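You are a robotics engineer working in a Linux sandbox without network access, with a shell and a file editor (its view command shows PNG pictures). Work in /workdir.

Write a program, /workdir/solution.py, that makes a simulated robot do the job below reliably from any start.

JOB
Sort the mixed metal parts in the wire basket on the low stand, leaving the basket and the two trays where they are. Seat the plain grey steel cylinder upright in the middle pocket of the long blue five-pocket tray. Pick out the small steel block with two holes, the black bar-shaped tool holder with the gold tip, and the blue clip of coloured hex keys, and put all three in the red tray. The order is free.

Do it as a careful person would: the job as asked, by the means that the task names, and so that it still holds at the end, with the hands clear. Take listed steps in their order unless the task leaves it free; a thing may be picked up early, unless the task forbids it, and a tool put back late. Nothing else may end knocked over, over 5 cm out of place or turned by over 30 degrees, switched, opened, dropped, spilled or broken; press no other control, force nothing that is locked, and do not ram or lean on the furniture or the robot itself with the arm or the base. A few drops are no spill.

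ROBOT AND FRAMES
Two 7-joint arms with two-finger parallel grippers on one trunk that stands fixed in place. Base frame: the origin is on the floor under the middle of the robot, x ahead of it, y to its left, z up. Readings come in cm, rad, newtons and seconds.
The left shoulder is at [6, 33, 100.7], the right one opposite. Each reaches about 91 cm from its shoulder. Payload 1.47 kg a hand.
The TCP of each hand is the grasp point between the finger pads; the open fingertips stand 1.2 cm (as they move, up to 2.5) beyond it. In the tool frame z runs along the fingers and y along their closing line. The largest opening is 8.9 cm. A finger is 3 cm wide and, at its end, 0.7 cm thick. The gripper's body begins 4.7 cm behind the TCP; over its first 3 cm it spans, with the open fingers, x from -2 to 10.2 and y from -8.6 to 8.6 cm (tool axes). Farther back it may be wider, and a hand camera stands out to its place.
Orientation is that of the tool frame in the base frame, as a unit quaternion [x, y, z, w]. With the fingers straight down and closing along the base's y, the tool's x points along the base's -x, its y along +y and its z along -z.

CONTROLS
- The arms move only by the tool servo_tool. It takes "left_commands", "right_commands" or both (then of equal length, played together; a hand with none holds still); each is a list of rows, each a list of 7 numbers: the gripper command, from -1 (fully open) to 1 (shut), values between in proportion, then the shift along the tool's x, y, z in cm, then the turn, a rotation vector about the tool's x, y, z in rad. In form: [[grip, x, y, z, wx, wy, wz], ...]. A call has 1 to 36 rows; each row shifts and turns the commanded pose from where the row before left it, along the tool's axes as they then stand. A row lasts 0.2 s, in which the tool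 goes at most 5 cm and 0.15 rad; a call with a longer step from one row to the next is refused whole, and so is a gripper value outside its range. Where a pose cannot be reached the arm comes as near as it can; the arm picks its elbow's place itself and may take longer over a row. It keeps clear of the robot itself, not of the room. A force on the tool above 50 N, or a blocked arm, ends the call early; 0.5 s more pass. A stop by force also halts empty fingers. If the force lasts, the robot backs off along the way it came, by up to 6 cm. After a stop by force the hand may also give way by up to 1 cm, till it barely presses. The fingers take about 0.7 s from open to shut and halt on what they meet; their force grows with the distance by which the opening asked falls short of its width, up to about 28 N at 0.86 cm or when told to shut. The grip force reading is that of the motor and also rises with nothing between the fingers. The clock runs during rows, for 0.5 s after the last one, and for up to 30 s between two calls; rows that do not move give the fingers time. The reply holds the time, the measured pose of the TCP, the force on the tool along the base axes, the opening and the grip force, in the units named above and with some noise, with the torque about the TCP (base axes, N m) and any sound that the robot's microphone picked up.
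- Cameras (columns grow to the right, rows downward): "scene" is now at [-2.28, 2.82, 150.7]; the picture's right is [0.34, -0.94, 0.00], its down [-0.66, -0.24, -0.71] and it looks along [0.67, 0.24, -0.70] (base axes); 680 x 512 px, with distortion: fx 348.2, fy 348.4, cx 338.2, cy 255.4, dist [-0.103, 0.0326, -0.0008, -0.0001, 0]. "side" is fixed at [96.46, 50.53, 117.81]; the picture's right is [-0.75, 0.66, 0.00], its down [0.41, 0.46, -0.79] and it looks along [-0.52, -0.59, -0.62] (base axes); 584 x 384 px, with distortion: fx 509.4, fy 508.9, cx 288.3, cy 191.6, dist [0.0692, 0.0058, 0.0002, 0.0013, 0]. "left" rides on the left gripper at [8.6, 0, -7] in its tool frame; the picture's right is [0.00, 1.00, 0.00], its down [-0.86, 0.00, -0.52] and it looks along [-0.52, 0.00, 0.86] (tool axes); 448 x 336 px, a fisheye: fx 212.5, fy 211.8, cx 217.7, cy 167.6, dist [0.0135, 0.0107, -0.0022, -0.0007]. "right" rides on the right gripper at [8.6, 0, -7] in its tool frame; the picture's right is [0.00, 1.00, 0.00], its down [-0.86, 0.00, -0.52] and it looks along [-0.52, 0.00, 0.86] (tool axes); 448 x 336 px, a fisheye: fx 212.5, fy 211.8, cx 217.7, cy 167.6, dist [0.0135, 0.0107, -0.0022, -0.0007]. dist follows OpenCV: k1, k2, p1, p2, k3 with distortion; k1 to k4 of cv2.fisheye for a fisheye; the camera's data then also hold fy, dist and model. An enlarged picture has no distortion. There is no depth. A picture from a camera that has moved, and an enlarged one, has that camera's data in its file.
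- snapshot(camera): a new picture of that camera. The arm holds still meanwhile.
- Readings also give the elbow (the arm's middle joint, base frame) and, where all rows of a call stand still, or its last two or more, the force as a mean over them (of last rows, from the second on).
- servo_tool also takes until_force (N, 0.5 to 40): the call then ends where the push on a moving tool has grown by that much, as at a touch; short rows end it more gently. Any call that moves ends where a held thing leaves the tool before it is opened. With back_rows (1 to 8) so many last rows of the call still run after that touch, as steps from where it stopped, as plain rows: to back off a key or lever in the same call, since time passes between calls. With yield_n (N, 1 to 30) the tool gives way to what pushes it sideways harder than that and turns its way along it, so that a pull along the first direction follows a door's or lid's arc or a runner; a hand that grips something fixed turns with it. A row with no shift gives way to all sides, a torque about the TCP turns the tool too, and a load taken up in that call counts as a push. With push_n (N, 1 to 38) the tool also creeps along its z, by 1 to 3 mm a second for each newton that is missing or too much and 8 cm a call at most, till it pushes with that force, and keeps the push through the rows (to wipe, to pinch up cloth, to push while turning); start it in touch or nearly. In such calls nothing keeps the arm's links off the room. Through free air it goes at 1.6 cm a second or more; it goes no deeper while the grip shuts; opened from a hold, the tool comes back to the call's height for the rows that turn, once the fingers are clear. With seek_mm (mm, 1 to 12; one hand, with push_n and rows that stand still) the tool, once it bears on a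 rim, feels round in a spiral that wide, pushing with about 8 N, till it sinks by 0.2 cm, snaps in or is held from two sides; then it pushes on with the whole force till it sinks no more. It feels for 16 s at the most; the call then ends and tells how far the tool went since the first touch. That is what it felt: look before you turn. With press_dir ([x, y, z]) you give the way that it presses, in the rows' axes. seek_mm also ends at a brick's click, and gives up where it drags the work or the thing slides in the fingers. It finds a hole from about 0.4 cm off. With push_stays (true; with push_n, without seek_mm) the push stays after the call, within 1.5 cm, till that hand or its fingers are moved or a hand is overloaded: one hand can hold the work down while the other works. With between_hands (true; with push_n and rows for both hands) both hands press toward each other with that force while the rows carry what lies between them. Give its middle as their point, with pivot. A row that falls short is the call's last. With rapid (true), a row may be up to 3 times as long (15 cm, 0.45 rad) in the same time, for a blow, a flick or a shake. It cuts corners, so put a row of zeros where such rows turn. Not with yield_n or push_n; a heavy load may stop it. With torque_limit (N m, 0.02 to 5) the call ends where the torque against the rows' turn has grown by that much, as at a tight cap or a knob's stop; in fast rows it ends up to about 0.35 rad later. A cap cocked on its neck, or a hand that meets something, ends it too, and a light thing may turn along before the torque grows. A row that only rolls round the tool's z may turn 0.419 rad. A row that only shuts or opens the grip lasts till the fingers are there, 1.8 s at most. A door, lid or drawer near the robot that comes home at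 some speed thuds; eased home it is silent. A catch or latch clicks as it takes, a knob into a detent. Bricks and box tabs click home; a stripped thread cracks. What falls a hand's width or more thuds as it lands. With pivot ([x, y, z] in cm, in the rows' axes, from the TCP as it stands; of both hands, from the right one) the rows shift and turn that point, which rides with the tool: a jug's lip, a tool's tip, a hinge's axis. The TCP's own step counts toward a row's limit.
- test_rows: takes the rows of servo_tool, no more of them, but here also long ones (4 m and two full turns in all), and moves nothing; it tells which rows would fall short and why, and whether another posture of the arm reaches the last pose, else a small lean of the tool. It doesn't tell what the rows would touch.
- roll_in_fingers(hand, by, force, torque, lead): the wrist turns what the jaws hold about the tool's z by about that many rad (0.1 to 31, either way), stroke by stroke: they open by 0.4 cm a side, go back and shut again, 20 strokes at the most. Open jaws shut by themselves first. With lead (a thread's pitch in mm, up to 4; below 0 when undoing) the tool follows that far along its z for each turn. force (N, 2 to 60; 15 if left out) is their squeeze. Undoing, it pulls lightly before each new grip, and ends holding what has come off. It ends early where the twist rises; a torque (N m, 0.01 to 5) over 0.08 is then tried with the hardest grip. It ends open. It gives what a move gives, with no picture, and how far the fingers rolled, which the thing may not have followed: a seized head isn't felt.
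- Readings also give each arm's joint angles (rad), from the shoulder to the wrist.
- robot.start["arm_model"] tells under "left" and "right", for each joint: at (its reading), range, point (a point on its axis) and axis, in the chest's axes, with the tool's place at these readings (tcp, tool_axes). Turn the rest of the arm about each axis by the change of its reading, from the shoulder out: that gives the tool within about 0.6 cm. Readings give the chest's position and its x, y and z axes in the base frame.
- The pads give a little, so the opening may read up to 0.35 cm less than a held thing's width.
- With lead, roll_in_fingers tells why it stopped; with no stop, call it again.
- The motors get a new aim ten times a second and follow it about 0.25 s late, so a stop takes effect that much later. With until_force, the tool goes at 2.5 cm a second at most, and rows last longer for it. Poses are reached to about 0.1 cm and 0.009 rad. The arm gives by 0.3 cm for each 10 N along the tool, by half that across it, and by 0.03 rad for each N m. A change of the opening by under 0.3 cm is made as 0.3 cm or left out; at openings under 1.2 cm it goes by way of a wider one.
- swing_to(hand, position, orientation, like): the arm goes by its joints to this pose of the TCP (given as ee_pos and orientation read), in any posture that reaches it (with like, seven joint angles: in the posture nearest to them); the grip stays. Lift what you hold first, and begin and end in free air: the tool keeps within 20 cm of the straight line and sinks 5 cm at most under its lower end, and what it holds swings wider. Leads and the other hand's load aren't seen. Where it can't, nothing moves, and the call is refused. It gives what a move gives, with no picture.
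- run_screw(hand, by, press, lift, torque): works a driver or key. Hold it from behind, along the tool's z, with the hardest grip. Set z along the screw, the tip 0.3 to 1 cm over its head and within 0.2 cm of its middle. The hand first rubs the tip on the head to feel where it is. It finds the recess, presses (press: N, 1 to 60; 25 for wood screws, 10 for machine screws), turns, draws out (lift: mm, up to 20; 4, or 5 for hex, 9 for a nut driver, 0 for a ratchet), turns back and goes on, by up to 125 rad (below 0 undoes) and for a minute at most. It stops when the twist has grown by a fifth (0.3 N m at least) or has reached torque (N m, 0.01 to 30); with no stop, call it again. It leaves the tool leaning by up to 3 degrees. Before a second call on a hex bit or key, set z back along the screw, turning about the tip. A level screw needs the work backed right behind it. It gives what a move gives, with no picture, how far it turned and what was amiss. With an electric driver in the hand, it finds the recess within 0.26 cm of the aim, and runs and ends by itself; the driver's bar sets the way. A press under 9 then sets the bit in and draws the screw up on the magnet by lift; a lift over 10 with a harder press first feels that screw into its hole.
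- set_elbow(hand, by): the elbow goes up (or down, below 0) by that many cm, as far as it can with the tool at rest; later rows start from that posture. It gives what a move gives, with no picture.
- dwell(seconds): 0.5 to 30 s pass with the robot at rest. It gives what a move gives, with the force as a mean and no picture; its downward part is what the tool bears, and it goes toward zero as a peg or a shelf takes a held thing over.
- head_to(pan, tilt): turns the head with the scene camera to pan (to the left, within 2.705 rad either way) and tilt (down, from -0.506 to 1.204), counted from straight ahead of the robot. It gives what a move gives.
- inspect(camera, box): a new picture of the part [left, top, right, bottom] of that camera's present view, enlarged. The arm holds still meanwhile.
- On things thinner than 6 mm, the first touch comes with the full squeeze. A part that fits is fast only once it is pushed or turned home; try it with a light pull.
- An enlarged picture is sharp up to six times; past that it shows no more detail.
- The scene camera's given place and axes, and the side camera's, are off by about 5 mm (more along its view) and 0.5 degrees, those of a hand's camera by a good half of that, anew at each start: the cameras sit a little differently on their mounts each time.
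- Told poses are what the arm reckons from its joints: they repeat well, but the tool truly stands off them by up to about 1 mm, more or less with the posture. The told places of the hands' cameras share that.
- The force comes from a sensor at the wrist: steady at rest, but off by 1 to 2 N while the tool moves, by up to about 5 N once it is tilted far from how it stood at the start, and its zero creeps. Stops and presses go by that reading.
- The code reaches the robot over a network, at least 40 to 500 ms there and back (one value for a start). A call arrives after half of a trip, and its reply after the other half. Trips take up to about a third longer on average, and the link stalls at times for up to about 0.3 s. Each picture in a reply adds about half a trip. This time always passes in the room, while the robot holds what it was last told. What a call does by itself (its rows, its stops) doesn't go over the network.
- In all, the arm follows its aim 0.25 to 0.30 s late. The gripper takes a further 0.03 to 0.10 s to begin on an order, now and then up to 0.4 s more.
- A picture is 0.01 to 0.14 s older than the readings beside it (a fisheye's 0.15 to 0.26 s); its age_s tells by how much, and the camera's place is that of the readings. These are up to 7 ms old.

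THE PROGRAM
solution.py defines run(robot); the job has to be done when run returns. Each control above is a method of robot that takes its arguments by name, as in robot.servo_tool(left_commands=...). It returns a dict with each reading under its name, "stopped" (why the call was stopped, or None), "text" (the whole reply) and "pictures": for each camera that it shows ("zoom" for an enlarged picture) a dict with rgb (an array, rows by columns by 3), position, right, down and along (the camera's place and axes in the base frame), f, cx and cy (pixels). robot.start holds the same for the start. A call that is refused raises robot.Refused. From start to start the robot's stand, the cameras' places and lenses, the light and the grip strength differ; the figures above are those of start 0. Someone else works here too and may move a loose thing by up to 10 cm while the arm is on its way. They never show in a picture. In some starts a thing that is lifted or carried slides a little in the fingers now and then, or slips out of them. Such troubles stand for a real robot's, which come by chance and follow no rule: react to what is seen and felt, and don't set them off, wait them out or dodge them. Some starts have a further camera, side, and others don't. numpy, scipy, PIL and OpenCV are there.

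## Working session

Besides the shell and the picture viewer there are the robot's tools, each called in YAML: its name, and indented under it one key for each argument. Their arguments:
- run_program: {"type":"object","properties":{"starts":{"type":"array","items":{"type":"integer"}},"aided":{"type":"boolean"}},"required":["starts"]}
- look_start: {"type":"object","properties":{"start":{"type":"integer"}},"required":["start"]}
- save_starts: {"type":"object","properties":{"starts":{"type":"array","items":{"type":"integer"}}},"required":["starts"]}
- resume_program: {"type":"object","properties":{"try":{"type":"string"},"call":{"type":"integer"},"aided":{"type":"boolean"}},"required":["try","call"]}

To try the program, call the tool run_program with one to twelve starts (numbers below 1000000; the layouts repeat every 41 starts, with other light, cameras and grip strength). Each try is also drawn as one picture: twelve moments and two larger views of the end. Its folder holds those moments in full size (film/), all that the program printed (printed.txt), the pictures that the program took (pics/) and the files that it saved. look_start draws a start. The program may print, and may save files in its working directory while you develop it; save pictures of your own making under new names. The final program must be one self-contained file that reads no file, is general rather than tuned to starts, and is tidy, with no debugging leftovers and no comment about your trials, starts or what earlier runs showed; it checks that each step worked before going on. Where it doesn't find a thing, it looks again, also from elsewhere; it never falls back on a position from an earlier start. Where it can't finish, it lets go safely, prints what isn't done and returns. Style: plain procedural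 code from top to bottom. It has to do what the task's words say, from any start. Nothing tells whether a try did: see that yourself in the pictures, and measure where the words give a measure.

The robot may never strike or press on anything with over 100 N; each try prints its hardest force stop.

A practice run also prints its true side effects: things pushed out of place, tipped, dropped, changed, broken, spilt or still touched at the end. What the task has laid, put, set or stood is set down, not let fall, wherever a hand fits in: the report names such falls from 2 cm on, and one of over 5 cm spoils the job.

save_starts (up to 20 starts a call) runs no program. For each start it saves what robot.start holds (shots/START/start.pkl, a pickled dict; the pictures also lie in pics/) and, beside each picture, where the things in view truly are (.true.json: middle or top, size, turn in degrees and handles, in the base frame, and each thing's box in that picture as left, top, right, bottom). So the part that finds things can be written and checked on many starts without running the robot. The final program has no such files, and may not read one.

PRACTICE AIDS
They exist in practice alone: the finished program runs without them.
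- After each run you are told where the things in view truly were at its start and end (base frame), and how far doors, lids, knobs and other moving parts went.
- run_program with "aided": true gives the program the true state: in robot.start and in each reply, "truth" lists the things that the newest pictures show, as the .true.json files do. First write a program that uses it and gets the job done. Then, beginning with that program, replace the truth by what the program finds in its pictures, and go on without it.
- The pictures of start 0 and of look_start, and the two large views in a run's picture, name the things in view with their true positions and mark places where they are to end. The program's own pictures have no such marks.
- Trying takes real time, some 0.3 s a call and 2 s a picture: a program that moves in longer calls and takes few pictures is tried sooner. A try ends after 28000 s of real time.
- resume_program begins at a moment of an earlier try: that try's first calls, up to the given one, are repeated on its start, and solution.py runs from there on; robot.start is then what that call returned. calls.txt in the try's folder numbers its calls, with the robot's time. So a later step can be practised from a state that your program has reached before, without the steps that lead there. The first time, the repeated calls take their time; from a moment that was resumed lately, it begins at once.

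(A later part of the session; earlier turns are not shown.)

```bash
cd /workdir
mkdir -p src; cat > src/a_head.py <<'E'
"""Sort the parts in the wire basket: the cylinder into the middle pocket, the rest into the red tray.

Lengths are in cm and angles in rad. A pose is a 4 x 4 matrix in the base frame. Each thing's own
frame sits in its middle, with x along its length and z up when it lies or stands as usual.
"""
from itertools import product
from types import SimpleNamespace

import cv2
import numpy as np
from scipy.spatial.transform import Rotation

# ---------------------------------------------------------------- what is known about the things

SIZE = {
    "keys": np.array([10.5, 3.6, 2.8]),
    "block": np.array([5.6, 2.6, 1.8]),
    "holder": np.array([12.0, 2.0, 2.0]),
    "cylinder": np.array([4.5, 4.5, 6.0]),
    "red": np.array([17.0, 9.0, 4.0]),
    "blue": np.array([25.6, 5.4, 1.6]),
}
WEIGHT = {"keys": 1.6, "block": 2.0, "holder": 3.7, "cylinder": 7.3}
WORDS = {"keys": "hex key clip", "block": "steel block", "holder": "tool holder",
         "cylinder": "steel cylinder", "red": "red tray", "blue": "pocket tray"}
PARTS = ("keys", "block", "holder", "cylinder")
WALL = 0.3                            # walls of both trays, and the red tray's floor
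POCKET_FLOOR = 0.4
RIM = np.array([27.8, 17.5, 14.4])    # the basket's rim: half length, half width, height
RIM_RADIUS = 0.45
TRAY_SIDE = {"keys": 1, "block": -1}  # the red tray's wall that a part lies against

# ---------------------------------------------------------------- and about the robot

SHOULDER = {"left": np.array([6.0, 33.0, 100.7]), "right": np.array([6.0, -33.0, 100.7])}
ARM_LENGTH = 64.87                    # shoulder to wrist joint, stretched
WRIST_BACK, WRIST_ASIDE = 24.67, 7.6  # the wrist joint behind the TCP and off the tool's axis
FULL_OPENING = 8.9
PAD_HALF = 1.55
UP = np.array([0.0, 0.0, 1.0])


class Trouble(Exception):
    """A step did not work; the job looks again and starts that step anew."""

E
cat > src/b_geom.py <<'E'

# ---------------------------------------------------------------- poses


def shift(x=0.0, y=0.0, z=0.0):
    pose = np.eye(4)
    pose[:3, 3] = x, y, z
    return pose


def turn(x=0.0, y=0.0, z=0.0):
    pose = np.eye(4)
    pose[:3, :3] = Rotation.from_rotvec([x, y, z]).as_matrix()
    return pose


def nudged(pose, step):
    """The pose shifted by step[:3] and turned about its own middle by step[3:], in base axes."""
    result = turn(*step[3:6]) @ pose
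    result[:3, 3] = pose[:3, 3] + step[:3]
    return result


def raised(poses, height):
    return shift(z=height) @ poses


def carried(pose, points):
    return np.asarray(points) @ pose[:3, :3].T + pose[:3, 3]


def heading(pose):
    return np.arctan2(pose[1, 0], pose[0, 0])


def lean(tilt):
    """The tool with its camera ahead and its fingers down, leaning forward by tilt."""
    return turn(y=-tilt) @ turn(x=np.pi)


def difference(start, end):
    """The shift and the rotation vector, in base axes, that lead from one pose to another."""
    return np.r_[end[:3, 3] - start[:3, 3], Rotation.from_matrix(end[:3, :3] @ start[:3, :3].T).as_rotvec()]


def between(start, end, step, swing):
    """Poses on the straight way to end, at most step cm and swing rad apart."""
    way = difference(start, end)
    count = int(max(1, np.ceil(np.linalg.norm(way[:3]) / step), np.ceil(np.linalg.norm(way[3:]) / swing)))
    return [nudged(start, way * (i + 1) / count) for i in range(count)]


def half_height(name, pose):
    """How far a thing in this pose reaches below its middle."""
    if name == "cylinder":
        return SIZE[name][2] / 2 * abs(pose[2, 2]) + SIZE[name][0] / 2 * np.hypot(pose[2, 0], pose[2, 1])
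    return np.abs(pose[2, :3]) @ SIZE[name] / 2


def lying_frames(name, pose):
    """The thing's frame renamed so that z is its most upward axis, with the sizes along the new axes.

    There is one for each way that x can point; the fingers close along y.
    """
    if name == "cylinder":
        axis = pose[:3, 2] * np.sign(pose[2, 2] + 1e-9)
        frame = pose.copy()
        if axis[2] > 0.7:
            across = np.cross(axis, [1.0, 0.0, 0.0])
            across /= np.linalg.norm(across)
            frame[:3, :3] = np.column_stack([np.cross(across, axis), across, axis])
            return [(frame @ turn(z=angle), SIZE[name]) for angle in np.radians(range(0, 360, 15))]
        across = np.cross(UP, axis) / np.linalg.norm(axis[:2])
        frame[:3, :3] = np.column_stack([axis, across, np.cross(axis, across)])
        return [(frame @ turn(z=angle), SIZE[name][::-1]) for angle in (0, np.pi)]
    top = np.argmax(np.abs(pose[2, :3]))
    frames = []
    for first, sign in product([k for k in range(3) if k != top], (1, -1)):
        x, z = pose[:3, first] * sign, pose[:3, top] * np.sign(pose[2, top])
        frame = pose.copy()
        frame[:3, :3] = np.column_stack([x, np.cross(z, x), z])
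        frames.append((frame, SIZE[name][[first, 3 - first - top, top]]))
    return frames


# ---------------------------------------------------------------- shapes as boxes, and gaps between them


def spans(*limits):
    """Middles and half sizes of boxes given as (x0, x1, y0, y1, z0, z1)."""
    limits = np.array(limits, float).reshape(-1, 3, 2)
    return limits.mean(2), np.abs(limits[:, :, 1] - limits[:, :, 0]) / 2


def fingertip(width):
    """How far the fingertips stand beyond the TCP; they swing back as they open."""
    return np.sqrt(5.47 ** 2 - (width / 2 - 0.75) ** 2) - 2.9


def hand_shape(width):
    tip, inner = fingertip(width), width / 2
    knuckle = np.interp(width, [0, 3.3, 5.6, 8.9], [5.3, 6.7, 7.7, 8.6])
    limits = []
    for s in (1, -1):
        limits += [(-PAD_HALF, PAD_HALF, s * inner, s * (inner + 0.7), tip - 4.1, tip),
                   (-0.85, 0.85, s * (inner + 0.7), s * (inner + 1.4), tip - 4.1, tip - 0.75),
                   (-1.4, 1.4, s * (inner + 0.3), s * (inner + 1.9), tip - 6.5, tip - 4.0),
                   (-1.0, 1.0, s * (inner + 1.5), s * (inner + 3.2), tip - 7.0, tip - 4.8),
                   (-0.7, 0.7, s * (inner + 3.0), s * knuckle, tip - 11.0, tip - 5.8)]
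    limits += [(-2.9, 2.9, -5.2, 5.2, -8, -4.7), (-3.35, 3.35, -5.2, 5.2, -12, -8),
               (-3.8, 3.8, -5.2, 5.2, -15.5, -12), (-3.8, 3.8, -5.4, 3.8, -21.5, -15.5),
               (-5.7, -3.3, -2.2, 2.2, -12, -8),
               (7.4, 10.9, -1.5, 1.5, -10.0, -6.7), (3.3, 8.0, -0.6, 0.6, -12.8, -9)]
    return spans(*limits)


def thing_boxes(name, pose):
    """A thing as a list of (pose, half size)."""
    half = SIZE[name] / 2
    if name == "cylinder":
        return [(pose @ turn(z=k * np.pi / 4), half * [1, np.tan(np.pi / 8), 1]) for k in range(4)]
    if name != "red":
        return [(pose, half)]
    x, y, z = half
    middles, halves = spans((-x, x, -y, y, -z, WALL - z), (-x, x, y - WALL, y, -z, z), (-x, x, -y, WALL - y, -z, z),
                            (x - WALL, x, -y, y, -z, z), (-x, WALL - x, -y, y, -z, z))
    return [(pose @ shift(*middle), size) for middle, size in zip(middles, halves)]


def basket_boxes(basket):
    """The basket's four walls, its handles, and the room taken by the bracket beside it."""
    x, y, z = RIM
    r = RIM_RADIUS
    limits = [(-x - 10, -13, -y - 10, -y - 2.5, z + 6, z + 14)]
    for s in (1, -1):
        limits += [(-x, x, s * (y - r), s * (y + r), 0, z + r - 0.15), (s * (x - r), s * (x + r), -y, y, 0, z + r),
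                   (s * x, s * (x + 1.7), -12, 12, z, z + 6.8)]
    return [(basket @ shift(*middle), size) for middle, size in zip(*spans(*limits))]


def surroundings(job, without=(), room=0.15):
    """Everything that hand and load must keep off, each box with the room to be left around it."""
    boxes = [(job.basket @ shift(z=-5), np.array([RIM[0], RIM[1], 5.0]), 0.2)]
    boxes += [(*box, 0.5) for box in basket_boxes(job.basket)]
    for name, pose in job.poses.items():
        if name not in without:
            boxes += [(*box, room) for box in thing_boxes(name, pose)]
    return boxes


def gaps(poses, shape, boxes):
    """For each pose of a shape, its least spare distance from the boxes (separating axes)."""
    poses = np.asarray(poses, np.float32).reshape(-1, 4, 4)
    middles, halves = (np.asarray(part, np.float32).reshape(-1, 3) for part in shape)
    least = np.full(len(poses), 9.0, np.float32)
    own_axes = np.broadcast_to(np.eye(3, dtype=np.float32), (len(poses), 3, 3))
    for pose, half, room in boxes:
        axes = pose[:3, :3].T.astype(np.float32) @ poses[:, :3, :3]
        offset = (pose[:3, 3].astype(np.float32) - poses[:, None, :3, 3]) @ poses[:, :3, :3]
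        mixed = np.cross(own_axes[:, :, None], axes[:, None]).reshape(-1, 9, 3)
        length = np.linalg.norm(mixed, axis=2, keepdims=True)
        lines = np.concatenate([own_axes, axes, np.where(length > 0.02, mixed / (length + 1e-9), axes[:, :1])], 1)
        extent = np.abs(lines @ axes.transpose(0, 2, 1)) @ half.astype(np.float32)
        apart = np.abs(lines @ offset.transpose(0, 2, 1) - lines @ middles.T) - np.abs(lines) @ halves.T
        least = np.minimum(least, (apart - extent[:, :, None]).max(1).min(1) - room)
    return least


def thing_gaps(name, poses, boxes):
    return np.min([gaps(poses @ pose, (np.zeros(3), half), boxes) for pose, half in thing_boxes(name, np.eye(4))], 0)


def wrist_frames(hand, tools):
    """Frames at the TCP whose x points to the wrist joint's side, and the reach left to the arm."""
    frames = np.array(tools, float).reshape(-1, 4, 4)
    z = frames[:, :3, 2]
    back = SHOULDER[hand] - frames[:, :3, 3] + WRIST_BACK * z
    along = np.sum(back * z, 1)
    aside = back - along[:, None] * z
    distance = np.linalg.norm(aside, axis=1)
    frames[:, :3, 0] = aside / (distance[:, None] + 1e-9)
    frames[:, :3, 1] = np.cross(z, frames[:, :3, 0])
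    return frames, ARM_LENGTH - np.hypot(along, distance - WRIST_ASIDE)


def spare_reach(hand, tools):
    """The reach left at each tool pose; below zero also where the wrist would twist or lean too far."""
    frames, spare = wrist_frames(hand, tools)
    tools = np.reshape(tools, (-1, 4, 4))
    outward = tools[:, :2, 3] - SHOULDER[hand][:2]
    facing = np.sum(outward * tools[:, :2, 0], 1) / np.linalg.norm(outward, axis=1)
    return np.where((facing > -0.55) & (tools[:, 2, 2] < -0.7), spare - 0.25, -9.0)


def hand_gaps(job, hand, tools, width, boxes):
    wrist = spans((0, 10.5, -6, 6, -29, -20.6), (0, 12, -6, 6, -27.5, -22.3), (0, 6, -3.5, 3.5, -22, -19.5))
    tall = [(*box, 0.5) for box in basket_boxes(job.basket)]
    return np.minimum(gaps(tools, hand_shape(width), boxes), gaps(wrist_frames(hand, tools)[0], wrist, tall))

E
cat > src/d_plan.py <<'E'

# ---------------------------------------------------------------- choosing grasps and places


def tightness(spare, enough):
    """A cost that grows from 0 to 1 as the spare room shrinks from enough to nothing."""
    return np.clip(1 - spare / enough, 0, 1) ** 2


def pad_depth(width, tilt):
    """How far the pads' lowest corner is below the TCP."""
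    return fingertip(width) * np.cos(tilt) + PAD_HALF * abs(np.sin(tilt))


def hold_cost(name, size, tool):
    """How poorly the pads hold a thing, given the tool's pose in one of the thing's lying frames."""
    across, along = np.meshgrid(np.linspace(-1.45, 1.45, 15), fingertip(size[1]) - np.linspace(0.1, 4.0, 20))
    pad = carried(tool, np.column_stack([across.ravel(), 0 * across.ravel(), along.ravel()]))[:, [0, 2]]
    face, least = size[[0, 2]] / 2, 2.0
    if name == "cylinder":
        face, least = np.where(face > 2.5, face, 0.3), 1.3
    patch = pad[np.all(np.abs(pad) <= face, axis=1)]
    area = len(patch) * 0.0425
    if area < least:
        return np.inf
    middle = patch.mean(0)
    twist = WEIGHT[name] * abs(middle[0]) / np.linalg.norm(patch - middle, axis=1).mean()
    return np.inf if twist > 18 else twist / 18 + (least / area) ** 2


def grasps(job, name, hand, pose):
    """Ways to take a thing that lies in this pose, cheapest first.

    Each has the tool's pose, the opening to come with, and the thing's pose in the tool's frame.
    """
    boxes = surroundings(job, without=[name]) + [(*box, -0.1) for box in thing_boxes(name, pose)]
    found = []
    for roll in (0.0, 0.2, 0.4):
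        for frame, size in lying_frames(name, pose):
            if size[1] > 6:
                continue
            standing = size[2] > 5
            offsets = (-1.2, -0.6, 0.0) if name == "cylinder" and standing else np.arange(-size[0] / 2 - 0.6, 3, 0.5)
            lifts = (2.4, 3.0) if standing else (0.3, 0.8, 1.3)
            options = []
            for tilt, offset, lift in product(np.radians([-20, -10, 0, 8, 16, 22, 27, 32]), offsets, lifts):
                depth = pad_depth(size[1], tilt)
                local = shift(offset, 0, lift + depth - size[2] / 2) @ lean(tilt)
                cost = hold_cost(name, size, local) + 0.3 * abs(tilt) + 4 * roll + (size[1] > size[0] + 0.1)
                for side in {roll, -roll} if np.isfinite(cost) else ():
                    tool = frame @ raised(turn(x=side), abs(np.sin(side)) * (size[1] / 2 + 1.2)) @ local
                    options.append((cost, tool, np.linalg.inv(frame @ local) @ pose))
            if not options:
                continue
            tools = np.array([option[1] for option in options])
            reach = spare_reach(hand, tools)
            for play in (1.6, 0.7):
                opening = size[1] + play + size[2] * np.sin(roll) * (name != "cylinder")
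                todo = np.flatnonzero(reach > 0)
                room = np.min([hand_gaps(job, hand, raised(tools[todo], rise), width, boxes)
                               for rise, width in ((0, size[1] + 0.3), (0, opening), (2, opening), (4, opening))], 0)
                for i, spare in zip(todo[room > 0], room[room > 0]):
                    cost = options[i][0] + tightness(reach[i], 1.5) + 0.5 * tightness(spare, 0.3) + 0.5 * (play < 1)
                    found.append(SimpleNamespace(cost=cost, tool=tools[i], held=options[i][2], opening=opening,
                                                 width=size[1], hand=hand))
                    reach[i] = -1
        if len(found) > 10:
            break
    return sorted(found, key=lambda grasp: grasp.cost)


def tray_frame(job):
    """A frame on the red tray's floor, with x along the tray and away from the right shoulder."""
    frame = job.poses["red"] @ shift(z=WALL - SIZE["red"][2] / 2)
    if frame[:3, 0] @ (frame[:3, 3] - SHOULDER["right"]) < 0:
        frame = frame @ turn(z=np.pi)
    return frame


def resting_ways(name, pose):
    """Turns of a thing's own frame that lay it lengthwise along x, the same side up as now if it lies."""
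    frames = [(frame, size) for frame, size in lying_frames(name, pose) if size[0] == SIZE[name].max()]
    if frames:
        return [(np.linalg.inv(frame) @ pose, size) for frame, size in frames]
    return [(turn(x=x) @ turn(z=z), SIZE[name]) for x, z in product((0, np.pi), repeat=2)]


def tray_places(job, name):
    """Poses for a part in the red tray, with their costs and the height each is let go above its rest.

    The three parts only just fit side by side: the clip goes forward by one wall, the block back by the
    other, and the holder, nose first, between them. Lower places are always preferred.
    """
    frame, inside = tray_frame(job), SIZE["red"][:2] / 2 - WALL
    others = [(*box, 0.0) for other in PARTS if other != name and other in job.poses
              for box in thing_boxes(other, job.poses[other])]
    side = TRAY_SIDE.get(name, 0)
    poses, costs, drops = [], [], []
    for way, size in resting_ways(name, job.poses[name]):
        length, across = inside[0] - size[0] / 2 - 0.5, inside[1] - size[1] / 2 - 1.8
        for pitch in np.radians([0] if side else [0, 7, 11]):
            grid = np.array(list(product(np.linspace(-length, length, 15),
                                         np.linspace(-across, across, 5 if side else 29))))
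            low = size[0] / 2 * np.sin(pitch) + size[2] / 2 * np.cos(pitch)
            level = np.array([frame @ shift(x, y, low) @ turn(y=pitch) @ way for x, y in grid])
            rest, spare = np.full(len(grid), np.inf), np.zeros(len(grid))
            for height in np.arange(4.0, -0.01, -0.2):
                room = thing_gaps(name, raised(level, height), others)
                free = (room > -0.08) & ((rest <= height + 0.21) | (height > 3.99))
                rest[free], spare[free] = height, room[free]
            wish = 0.5 * (length - side * grid[:, 0]) + 0.5 * (across - side * grid[:, 1]) if side else 0 * rest
            keep = np.isfinite(rest)
            for drop in (0.0, 0.6, 1.2):
                poses += [raised(pose, height + drop) for pose, height in zip(level[keep], rest[keep])]
                costs += list((wish + 3 * rest + 2 * drop + 6 * pitch - 3 * np.minimum(spare, 0.4))[keep])
                drops += [drop] * keep.sum()
    return np.array(poses), np.array(costs), np.array(drops)


def pocket_pose(job):
    """The cylinder's pose when it is seated in the middle pocket."""
    return job.poses["blue"] @ shift(z=POCKET_FLOOR + (SIZE["cylinder"][2] - SIZE["blue"][2]) / 2)


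def final_places(job, name):
    if name != "cylinder":
        return tray_places(job, name)
    seat = shift(*pocket_pose(job)[:3, 3])
    poses = np.array([seat @ turn(z=z) @ turn(x=x) for z in np.radians(range(0, 360, 10)) for x in (0, np.pi)])
    return poses, np.zeros(len(poses)), np.zeros(len(poses))


def floor_places(job, name):
    """Free places on the basket's floor for a part in its usual pose."""
    ways = [turn(), turn(x=np.pi)] if name == "cylinder" else [resting_ways(name, job.poses[name])[0][0]]
    poses = []
    for way, z in product(ways, np.radians(range(0, 360, 30))):
        turned = shift(z=half_height(name, way)) @ turn(z=z) @ way
        poses += [job.basket @ shift(x, y) @ turned for x in np.arange(-22, 23, 1.5) for y in np.arange(-10.5, 11, 1.5)]
    poses = np.array(poses)
    room = thing_gaps(name, poses, surroundings(job, without=[name], room=0.8)[1:])
    inside_tray = np.all(np.abs((np.linalg.inv(job.poses["red"]) @ poses)[:, :2, 3]) < SIZE["red"][:2] / 2, axis=1)
    keep = (room > 0) & ~inside_tray
    away = np.linalg.norm(poses[keep, :2, 3] - job.poses[name][:2, 3], axis=1)
    return poses[keep], 0.03 * away + tightness(room[keep], 1.5), np.zeros(keep.sum())


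def best_pairs(job, name, options, places, count=1):
    """The cheapest pairs of a grasp and a place at which that hand also reaches, fits and can open."""
    if not options or not len(places[0]):
        return []
    poses, place_costs, drops = places
    hand, boxes = options[0].hand, surroundings(job, without=[name], room=0.1)
    pairs = []
    for g, grasp in enumerate(options):
        tools = poses @ np.linalg.inv(grasp.held)
        reach = spare_reach(hand, tools)
        swing = np.abs(np.angle((tools[:, 0, 0] + 1j * tools[:, 1, 0]) * np.exp(-1j * heading(grasp.tool))))
        cost = grasp.cost + place_costs + 0.7 * tightness(reach, 1.0) + 0.1 * swing
        pairs += [np.column_stack([cost, 0 * cost + g, np.arange(len(poses))])[reach > 0]]
    pairs = np.concatenate(pairs)
    pairs = pairs[np.argsort(pairs[:, 0])][:120000]
    found = []
    for start in range(0, len(pairs), 1500):
        if len(found) >= count and found[count - 1].cost < pairs[start, 0] + 0.3:
            break
        costs, g, p = pairs[start:start + 1500].T
        g, p = g.astype(int), p.astype(int)
        tools = poses[p] @ np.linalg.inv([options[k].held for k in g])
        widths = np.array([options[k].width for k in g])
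        room = np.full(len(g), 9.0)
        for width, rise in product(set(widths), (0, 2, 4)):
            todo = (widths == width) & (room > 0)
            room[todo] = np.minimum(room[todo], hand_gaps(job, hand, raised(tools[todo], rise), width + 0.5, boxes))
        found += [SimpleNamespace(cost=costs[i] + 0.7 * tightness(room[i], 0.3), grasp=options[g[i]], tool=tools[i],
                                  pose=poses[p[i]], drop=drops[p[i]]) for i in np.flatnonzero(room > 0)]
        found.sort(key=lambda pair: pair.cost)
    return found[:count]


def ideal_pairs(job, name, places):
    """The best ways to finish with a part if it could be taken in any way."""
    poses, costs, _ = places
    pairs = []
    for hand in SHOULDER:
        outward = poses[0][:3, 3] - SHOULDER[hand]
        sample = poses[np.argmin(costs)].copy()
        sample[:3, 3] = poses[0][:3, 3] - outward * [0.2, 0.2, 0] + 30 * UP
        options = grasps(job, name, hand, sample)
        pairs += best_pairs(job, name, options[::1 + len(options) // 400], places, count=40)
    return sorted(pairs, key=lambda pair: pair.cost)


def plan_part(job, name, tolerance):
    """The next move for a part: to its final place, or to a place from which that can be done well."""
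    options = {hand: grasps(job, name, hand, job.poses[name]) for hand in SHOULDER}
    places = final_places(job, name)
    direct = [pair for hand in SHOULDER for pair in best_pairs(job, name, options[hand], places)]
    direct = min(direct, key=lambda pair: pair.cost, default=None)
    ideal = ideal_pairs(job, name, places)
    if direct and (not ideal or direct.cost < ideal[0].cost + tolerance):
        return direct, places, True
    poses, costs, drops = floor_places(job, name)
    onward = np.full(len(poses), np.inf)
    boxes = surroundings(job, without=[name])
    for pair in list({id(pair.grasp): pair for pair in reversed(ideal)}.values())[-4:]:
        grasp = pair.grasp
        for flip in (turn(), turn(z=np.pi), turn(x=np.pi), turn(y=np.pi)):
            tools = poses @ flip @ np.linalg.inv(grasp.held)
            reach = spare_reach(grasp.hand, tools)
            todo = np.flatnonzero(reach > 0.5)
            room = np.min([hand_gaps(job, grasp.hand, raised(tools[todo], rise), grasp.opening + 1, boxes)
                           for rise in (0.6, 4)], 0)
            cost = pair.cost - ideal[0].cost + tightness(reach[todo], 2.5) + tightness(room, 0.8)
            onward[todo] = np.minimum(onward[todo], np.where(room > 0, cost, np.inf))
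    keep = np.isfinite(onward)
    stops = poses[keep], (costs + onward)[keep], drops[keep]
    relay = [pair for hand in SHOULDER for pair in best_pairs(job, name, options[hand][:150], stops)]
    if relay:
        return min(relay, key=lambda pair: pair.cost), stops, False
    if direct:
        return direct, places, True
    raise Trouble(f"there is no way to move the {WORDS[name]}")

E
cat > dev/offline.py <<'E'
import time,sys
import numpy as np
src=''.join(open(f'src/{n}.py').read() for n in ('a_head','b_geom','d_plan'))
exec(src)
U=np.array([-1,1,0])/2**.5;V=np.array([1,1,0])/2**.5
ST={'A':(66.96,3.07),'B':(74.03,-4.0),'C':(74.03,3.07),'D':(70.495,-.465)}
def mk(s):
    B=shift(*ST[s],53.8)@turn(z=np.radians(135))   # x=u, y=-v
    B=shift(*ST[s],53.8)@turn(z=np.radians(-45))   # x=-u, y=+v
    def P(u,v,n,alongv): return B@shift(-u,v,SIZE[n][2]/2)@turn(z=np.pi/2*alongv)
    return SimpleNamespace(basket=B,poses=dict(keys=P(7.04,5.97,'keys',0),blue=P(-.93,.41,'blue',1),red=P(-10.8,.5,'red',1),block=P(6.97,-8.03,'block',1),cylinder=P(16.97,8,'cylinder',0),holder=P(15.98,-1.0,'holder',1)))
def uv(job,T):
    d=T[:3,3]-job.basket[:3,3]; return f'({d@U:.1f},{d@V:.1f},{d[2]:.1f}) az{np.degrees(heading(T)):.0f} tilt{np.degrees(np.arcsin(T[2,0])):.0f}'
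def show(job,name,pair,final):
    g=pair.grasp
    print(' ',name,g.hand,'final' if final else 'relay',f'cost {pair.cost:.2f}/{g.cost:.2f} open {g.opening:.1f} pick',uv(job,g.tool),f'reach {spare_reach(g.hand,g.tool)[0]:.1f} held',g.held[:3,3].round(1),'place',uv(job,pair.tool),f'reach {spare_reach(g.hand,pair.tool)[0]:.1f}','tray',(np.linalg.inv(tray_frame(job))@pair.pose)[:3,3].round(2),pair.drop)
if __name__=='__main__':
  for s in sys.argv[1]:
    job=mk(s); print(s)
    for name in PARTS:
        for k in range(3):
            t=time.time(); pair,places,final=plan_part(job,name,0.5); show(job,name,pair,final); print('     time',round(time.time()-t,1))
            job.poses[name]=raised(pair.pose,-pair.drop)
            if final: break
        if name in TRAY_SIDE:
            F=tray_frame(job); L=np.linalg.inv(F)@job.poses[name]; L[1,3]=TRAY_SIDE[name]*(4.2-SIZE[name][1]/2); job.poses[name]=F@L
E
sed -i 's/limits = \[(-x - 10, -13, -y - 10, -y - 2.5, z + 6, z + 14)\]/limits = [(13, x + 10, -y - 10, -y - 2.5, z + 6, z + 14)]/' src/b_geom.py
python3 dev/offline.py CA
```

```text
CTraceback (most recent call last):
  File "/workdir/dev/offline.py", line 22, in <module>
    t=time.time(); pair,places,final=plan_part(job,name,0.5); show(job,name,pair,final); print('     time',round(time.time()-t,1))
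                                     ~~~~~~~~~^^^^^^^^^^^^^^
  File "<string>", line 467, in plan_part
Trouble: there is no way to move the hex key clip
```

```bash
cd /workdir; ls -la . src dev; wc -l src/* dev/*.py
```

```text
.:
total 48
drwxr-xr-x  9 agent agent 4096 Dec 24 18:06 .
drwxr-xr-x 22 root  root  4096 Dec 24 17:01 ..
drwxr-xr-x  2 agent agent 4096 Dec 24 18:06 dev
drwxr-xr-x  2 agent agent 4096 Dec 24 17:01 pics
drwxr-xr-x  8 agent agent 4096 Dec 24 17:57 runs
drwxr-xr-x 32 agent agent 4096 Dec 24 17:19 shots
-rw-r--r--  1 agent agent 5941 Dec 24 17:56 solution.py
drwxr-xr-x  2 agent agent 4096 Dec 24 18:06 src
drwxr-xr-x  3 agent agent 4096 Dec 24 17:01 start0
drwxr-xr-x  2 agent agent 4096 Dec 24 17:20 tmp

dev:
total 60
drwxr-xr-x 2 agent agent 4096 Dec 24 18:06 .
drwxr-xr-x 9 agent agent 4096 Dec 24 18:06 ..
-rw-r--r-- 1 agent agent 2611 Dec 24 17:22 common.py
-rw-r--r-- 1 agent agent 1837 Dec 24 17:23 e1.py
-rw-r--r-- 1 agent agent 1612 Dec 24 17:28 e2.py
-rw-r--r-- 1 agent agent 4408 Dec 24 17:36 e3.py
-rw-r--r-- 1 agent agent 2361 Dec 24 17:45 e4.py
-rw-r--r-- 1 agent agent 3330 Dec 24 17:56 e5.py
-rw-r--r-- 1 agent agent 1903 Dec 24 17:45 exp.py
-rw-r--r-- 1 agent agent 1089 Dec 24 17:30 grid.py
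-rw-r--r-- 1 agent agent  631 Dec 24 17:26 mont.py
-rw-r--r-- 1 agent agent 1767 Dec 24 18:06 offline.py
-rw-r--r-- 1 agent agent  721 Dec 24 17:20 summ.py
-rw-r--r-- 1 agent agent 1682 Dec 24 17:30 tri.py

src:
total 36
drwxr-xr-x 2 agent agent  4096 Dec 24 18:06 .
drwxr-xr-x 9 agent agent  4096 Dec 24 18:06 ..
-rw-r--r-- 1 agent agent  1893 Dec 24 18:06 a_head.py
-rw-r--r-- 1 agent agent  8672 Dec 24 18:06 b_geom.py
-rw-r--r-- 1 agent agent 11915 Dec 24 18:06 d_plan.py
   45 src/a_head.py
  199 src/b_geom.py
  224 src/d_plan.py
   54 dev/common.py
   38 dev/e1.py
   35 dev/e2.py
   80 dev/e3.py
   44 dev/e4.py
   57 dev/e5.py
   31 dev/exp.py
   20 dev/grid.py
   10 dev/mont.py
   26 dev/offline.py
   13 dev/summ.py
   32 dev/tri.py
  908 total
```

```bash
cd /workdir; cat src/a_head.py src/b_geom.py
```

```text
"""Sort the parts in the wire basket: the cylinder into the middle pocket, the rest into the red tray.

Lengths are in cm and angles in rad. A pose is a 4 x 4 matrix in the base frame. Each thing's own
frame sits in its middle, with x along its length and z up when it lies or stands as usual.
"""
from itertools import product
from types import SimpleNamespace

import cv2
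import numpy as np
from scipy.spatial.transform import Rotation

# ---------------------------------------------------------------- what is known about the things

SIZE = {
    "keys": np.array([10.5, 3.6, 2.8]),
    "block": np.array([5.6, 2.6, 1.8]),
    "holder": np.array([12.0, 2.0, 2.0]),
    "cylinder": np.array([4.5, 4.5, 6.0]),
    "red": np.array([17.0, 9.0, 4.0]),
    "blue": np.array([25.6, 5.4, 1.6]),
}
WEIGHT = {"keys": 1.6, "block": 2.0, "holder": 3.7, "cylinder": 7.3}
WORDS = {"keys": "hex key clip", "block": "steel block", "holder": "tool holder",
         "cylinder": "steel cylinder", "red": "red tray", "blue": "pocket tray"}
PARTS = ("keys", "block", "holder", "cylinder")
WALL = 0.3                            # walls of both trays, and the red tray's floor
POCKET_FLOOR = 0.4
RIM = np.array([27.8, 17.5, 14.4])    # the basket's rim: half length, half width, height
RIM_RADIUS = 0.45
TRAY_SIDE = {"keys": 1, "block": -1}  # the red tray's wall that a part lies against

# ---------------------------------------------------------------- and about the robot

SHOULDER = {"left": np.array([6.0, 33.0, 100.7]), "right": np.array([6.0, -33.0, 100.7])}
ARM_LENGTH = 64.87                    # shoulder to wrist joint, stretched
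WRIST_BACK, WRIST_ASIDE = 24.67, 7.6  # the wrist joint behind the TCP and off the tool's axis
FULL_OPENING = 8.9
PAD_HALF = 1.55
UP = np.array([0.0, 0.0, 1.0])


class Trouble(Exception):
    """A step did not work; the job looks again and starts that step anew."""


# ---------------------------------------------------------------- poses


def shift(x=0.0, y=0.0, z=0.0):
    pose = np.eye(4)
    pose[:3, 3] = x, y, z
    return pose


def turn(x=0.0, y=0.0, z=0.0):
    pose = np.eye(4)
    pose[:3, :3] = Rotation.from_rotvec([x, y, z]).as_matrix()
    return pose


def nudged(pose, step):
    """The pose shifted by step[:3] and turned about its own middle by step[3:], in base axes."""
    result = turn(*step[3:6]) @ pose
    result[:3, 3] = pose[:3, 3] + step[:3]
    return result


def raised(poses, height):
    return shift(z=height) @ poses


def carried(pose, points):
    return np.asarray(points) @ pose[:3, :3].T + pose[:3, 3]


def heading(pose):
    return np.arctan2(pose[1, 0], pose[0, 0])


def lean(tilt):
    """The tool with its camera ahead and its fingers down, leaning forward by tilt."""
    return turn(y=-tilt) @ turn(x=np.pi)


def difference(start, end):
    """The shift and the rotation vector, in base axes, that lead from one pose to another."""
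    return np.r_[end[:3, 3] - start[:3, 3], Rotation.from_matrix(end[:3, :3] @ start[:3, :3].T).as_rotvec()]


def between(start, end, step, swing):
    """Poses on the straight way to end, at most step cm and swing rad apart."""
    way = difference(start, end)
    count = int(max(1, np.ceil(np.linalg.norm(way[:3]) / step), np.ceil(np.linalg.norm(way[3:]) / swing)))
    return [nudged(start, way * (i + 1) / count) for i in range(count)]


def half_height(name, pose):
    """How far a thing in this pose reaches below its middle."""
    if name == "cylinder":
        return SIZE[name][2] / 2 * abs(pose[2, 2]) + SIZE[name][0] / 2 * np.hypot(pose[2, 0], pose[2, 1])
    return np.abs(pose[2, :3]) @ SIZE[name] / 2


def lying_frames(name, pose):
    """The thing's frame renamed so that z is its most upward axis, with the sizes along the new axes.

    There is one for each way that x can point; the fingers close along y.
    """
    if name == "cylinder":
        axis = pose[:3, 2] * np.sign(pose[2, 2] + 1e-9)
        frame = pose.copy()
        if axis[2] > 0.7:
            across = np.cross(axis, [1.0, 0.0, 0.0])
            across /= np.linalg.norm(across)
            frame[:3, :3] = np.column_stack([np.cross(across, axis), across, axis])
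            return [(frame @ turn(z=angle), SIZE[name]) for angle in np.radians(range(0, 360, 15))]
        across = np.cross(UP, axis) / np.linalg.norm(axis[:2])
        frame[:3, :3] = np.column_stack([axis, across, np.cross(axis, across)])
        return [(frame @ turn(z=angle), SIZE[name][::-1]) for angle in (0, np.pi)]
    top = np.argmax(np.abs(pose[2, :3]))
    frames = []
    for first, sign in product([k for k in range(3) if k != top], (1, -1)):
        x, z = pose[:3, first] * sign, pose[:3, top] * np.sign(pose[2, top])
        frame = pose.copy()
        frame[:3, :3] = np.column_stack([x, np.cross(z, x), z])
        frames.append((frame, SIZE[name][[first, 3 - first - top, top]]))
    return frames


# ---------------------------------------------------------------- shapes as boxes, and gaps between them


def spans(*limits):
    """Middles and half sizes of boxes given as (x0, x1, y0, y1, z0, z1)."""
    limits = np.array(limits, float).reshape(-1, 3, 2)
    return limits.mean(2), np.abs(limits[:, :, 1] - limits[:, :, 0]) / 2


def fingertip(width):
    """How far the fingertips stand beyond the TCP; they swing back as they open."""
    return np.sqrt(5.47 ** 2 - (width / 2 - 0.75) ** 2) - 2.9


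def hand_shape(width):
    tip, inner = fingertip(width), width / 2
    knuckle = np.interp(width, [0, 3.3, 5.6, 8.9], [5.3, 6.7, 7.7, 8.6])
    limits = []
    for s in (1, -1):
        limits += [(-PAD_HALF, PAD_HALF, s * inner, s * (inner + 0.7), tip - 4.1, tip),
                   (-0.85, 0.85, s * (inner + 0.7), s * (inner + 1.4), tip - 4.1, tip - 0.75),
                   (-1.4, 1.4, s * (inner + 0.3), s * (inner + 1.9), tip - 6.5, tip - 4.0),
                   (-1.0, 1.0, s * (inner + 1.5), s * (inner + 3.2), tip - 7.0, tip - 4.8),
                   (-0.7, 0.7, s * (inner + 3.0), s * knuckle, tip - 11.0, tip - 5.8)]
    limits += [(-2.9, 2.9, -5.2, 5.2, -8, -4.7), (-3.35, 3.35, -5.2, 5.2, -12, -8),
               (-3.8, 3.8, -5.2, 5.2, -15.5, -12), (-3.8, 3.8, -5.4, 3.8, -21.5, -15.5),
               (-5.7, -3.3, -2.2, 2.2, -12, -8),
               (7.4, 10.9, -1.5, 1.5, -10.0, -6.7), (3.3, 8.0, -0.6, 0.6, -12.8, -9)]
    return spans(*limits)


def thing_boxes(name, pose):
    """A thing as a list of (pose, half size)."""
    half = SIZE[name] / 2
    if name == "cylinder":
        return [(pose @ turn(z=k * np.pi / 4), half * [1, np.tan(np.pi / 8), 1]) for k in range(4)]
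    if name != "red":
        return [(pose, half)]
    x, y, z = half
    middles, halves = spans((-x, x, -y, y, -z, WALL - z), (-x, x, y - WALL, y, -z, z), (-x, x, -y, WALL - y, -z, z),
                            (x - WALL, x, -y, y, -z, z), (-x, WALL - x, -y, y, -z, z))
    return [(pose @ shift(*middle), size) for middle, size in zip(middles, halves)]


def basket_boxes(basket):
    """The basket's four walls, its handles, and the room taken by the bracket beside it."""
    x, y, z = RIM
    r = RIM_RADIUS
    limits = [(13, x + 10, -y - 10, -y - 2.5, z + 6, z + 14)]
    for s in (1, -1):
        limits += [(-x, x, s * (y - r), s * (y + r), 0, z + r - 0.15), (s * (x - r), s * (x + r), -y, y, 0, z + r),
                   (s * x, s * (x + 1.7), -12, 12, z, z + 6.8)]
    return [(basket @ shift(*middle), size) for middle, size in zip(*spans(*limits))]


def surroundings(job, without=(), room=0.15):
    """Everything that hand and load must keep off, each box with the room to be left around it."""
    boxes = [(job.basket @ shift(z=-5), np.array([RIM[0], RIM[1], 5.0]), 0.2)]
    boxes += [(*box, 0.5) for box in basket_boxes(job.basket)]
    for name, pose in job.poses.items():
        if name not in without:
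            boxes += [(*box, room) for box in thing_boxes(name, pose)]
    return boxes


def gaps(poses, shape, boxes):
    """For each pose of a shape, its least spare distance from the boxes (separating axes)."""
    poses = np.asarray(poses, np.float32).reshape(-1, 4, 4)
    middles, halves = (np.asarray(part, np.float32).reshape(-1, 3) for part in shape)
    least = np.full(len(poses), 9.0, np.float32)
    own_axes = np.broadcast_to(np.eye(3, dtype=np.float32), (len(poses), 3, 3))
    for pose, half, room in boxes:
        axes = pose[:3, :3].T.astype(np.float32) @ poses[:, :3, :3]
        offset = (pose[:3, 3].astype(np.float32) - poses[:, None, :3, 3]) @ poses[:, :3, :3]
        mixed = np.cross(own_axes[:, :, None], axes[:, None]).reshape(-1, 9, 3)
        length = np.linalg.norm(mixed, axis=2, keepdims=True)
        lines = np.concatenate([own_axes, axes, np.where(length > 0.02, mixed / (length + 1e-9), axes[:, :1])], 1)
        extent = np.abs(lines @ axes.transpose(0, 2, 1)) @ half.astype(np.float32)
        apart = np.abs(lines @ offset.transpose(0, 2, 1) - lines @ middles.T) - np.abs(lines) @ halves.T
        least = np.minimum(least, (apart - extent[:, :, None]).max(1).min(1) - room)
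    return least


def thing_gaps(name, poses, boxes):
    return np.min([gaps(poses @ pose, (np.zeros(3), half), boxes) for pose, half in thing_boxes(name, np.eye(4))], 0)


def wrist_frames(hand, tools):
    """Frames at the TCP whose x points to the wrist joint's side, and the reach left to the arm."""
    frames = np.array(tools, float).reshape(-1, 4, 4)
    z = frames[:, :3, 2]
    back = SHOULDER[hand] - frames[:, :3, 3] + WRIST_BACK * z
    along = np.sum(back * z, 1)
    aside = back - along[:, None] * z
    distance = np.linalg.norm(aside, axis=1)
    frames[:, :3, 0] = aside / (distance[:, None] + 1e-9)
    frames[:, :3, 1] = np.cross(z, frames[:, :3, 0])
    return frames, ARM_LENGTH - np.hypot(along, distance - WRIST_ASIDE)


def spare_reach(hand, tools):
    """The reach left at each tool pose; below zero also where the wrist would twist or lean too far."""
    frames, spare = wrist_frames(hand, tools)
    tools = np.reshape(tools, (-1, 4, 4))
    outward = tools[:, :2, 3] - SHOULDER[hand][:2]
    facing = np.sum(outward * tools[:, :2, 0], 1) / np.linalg.norm(outward, axis=1)
    return np.where((facing > -0.55) & (tools[:, 2, 2] < -0.7), spare - 0.25, -9.0)


def hand_gaps(job, hand, tools, width, boxes):
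    wrist = spans((0, 10.5, -6, 6, -29, -20.6), (0, 12, -6, 6, -27.5, -22.3), (0, 6, -3.5, 3.5, -22, -19.5))
    tall = [(*box, 0.5) for box in basket_boxes(job.basket)]
    return np.minimum(gaps(tools, hand_shape(width), boxes), gaps(wrist_frames(hand, tools)[0], wrist, tall))
```

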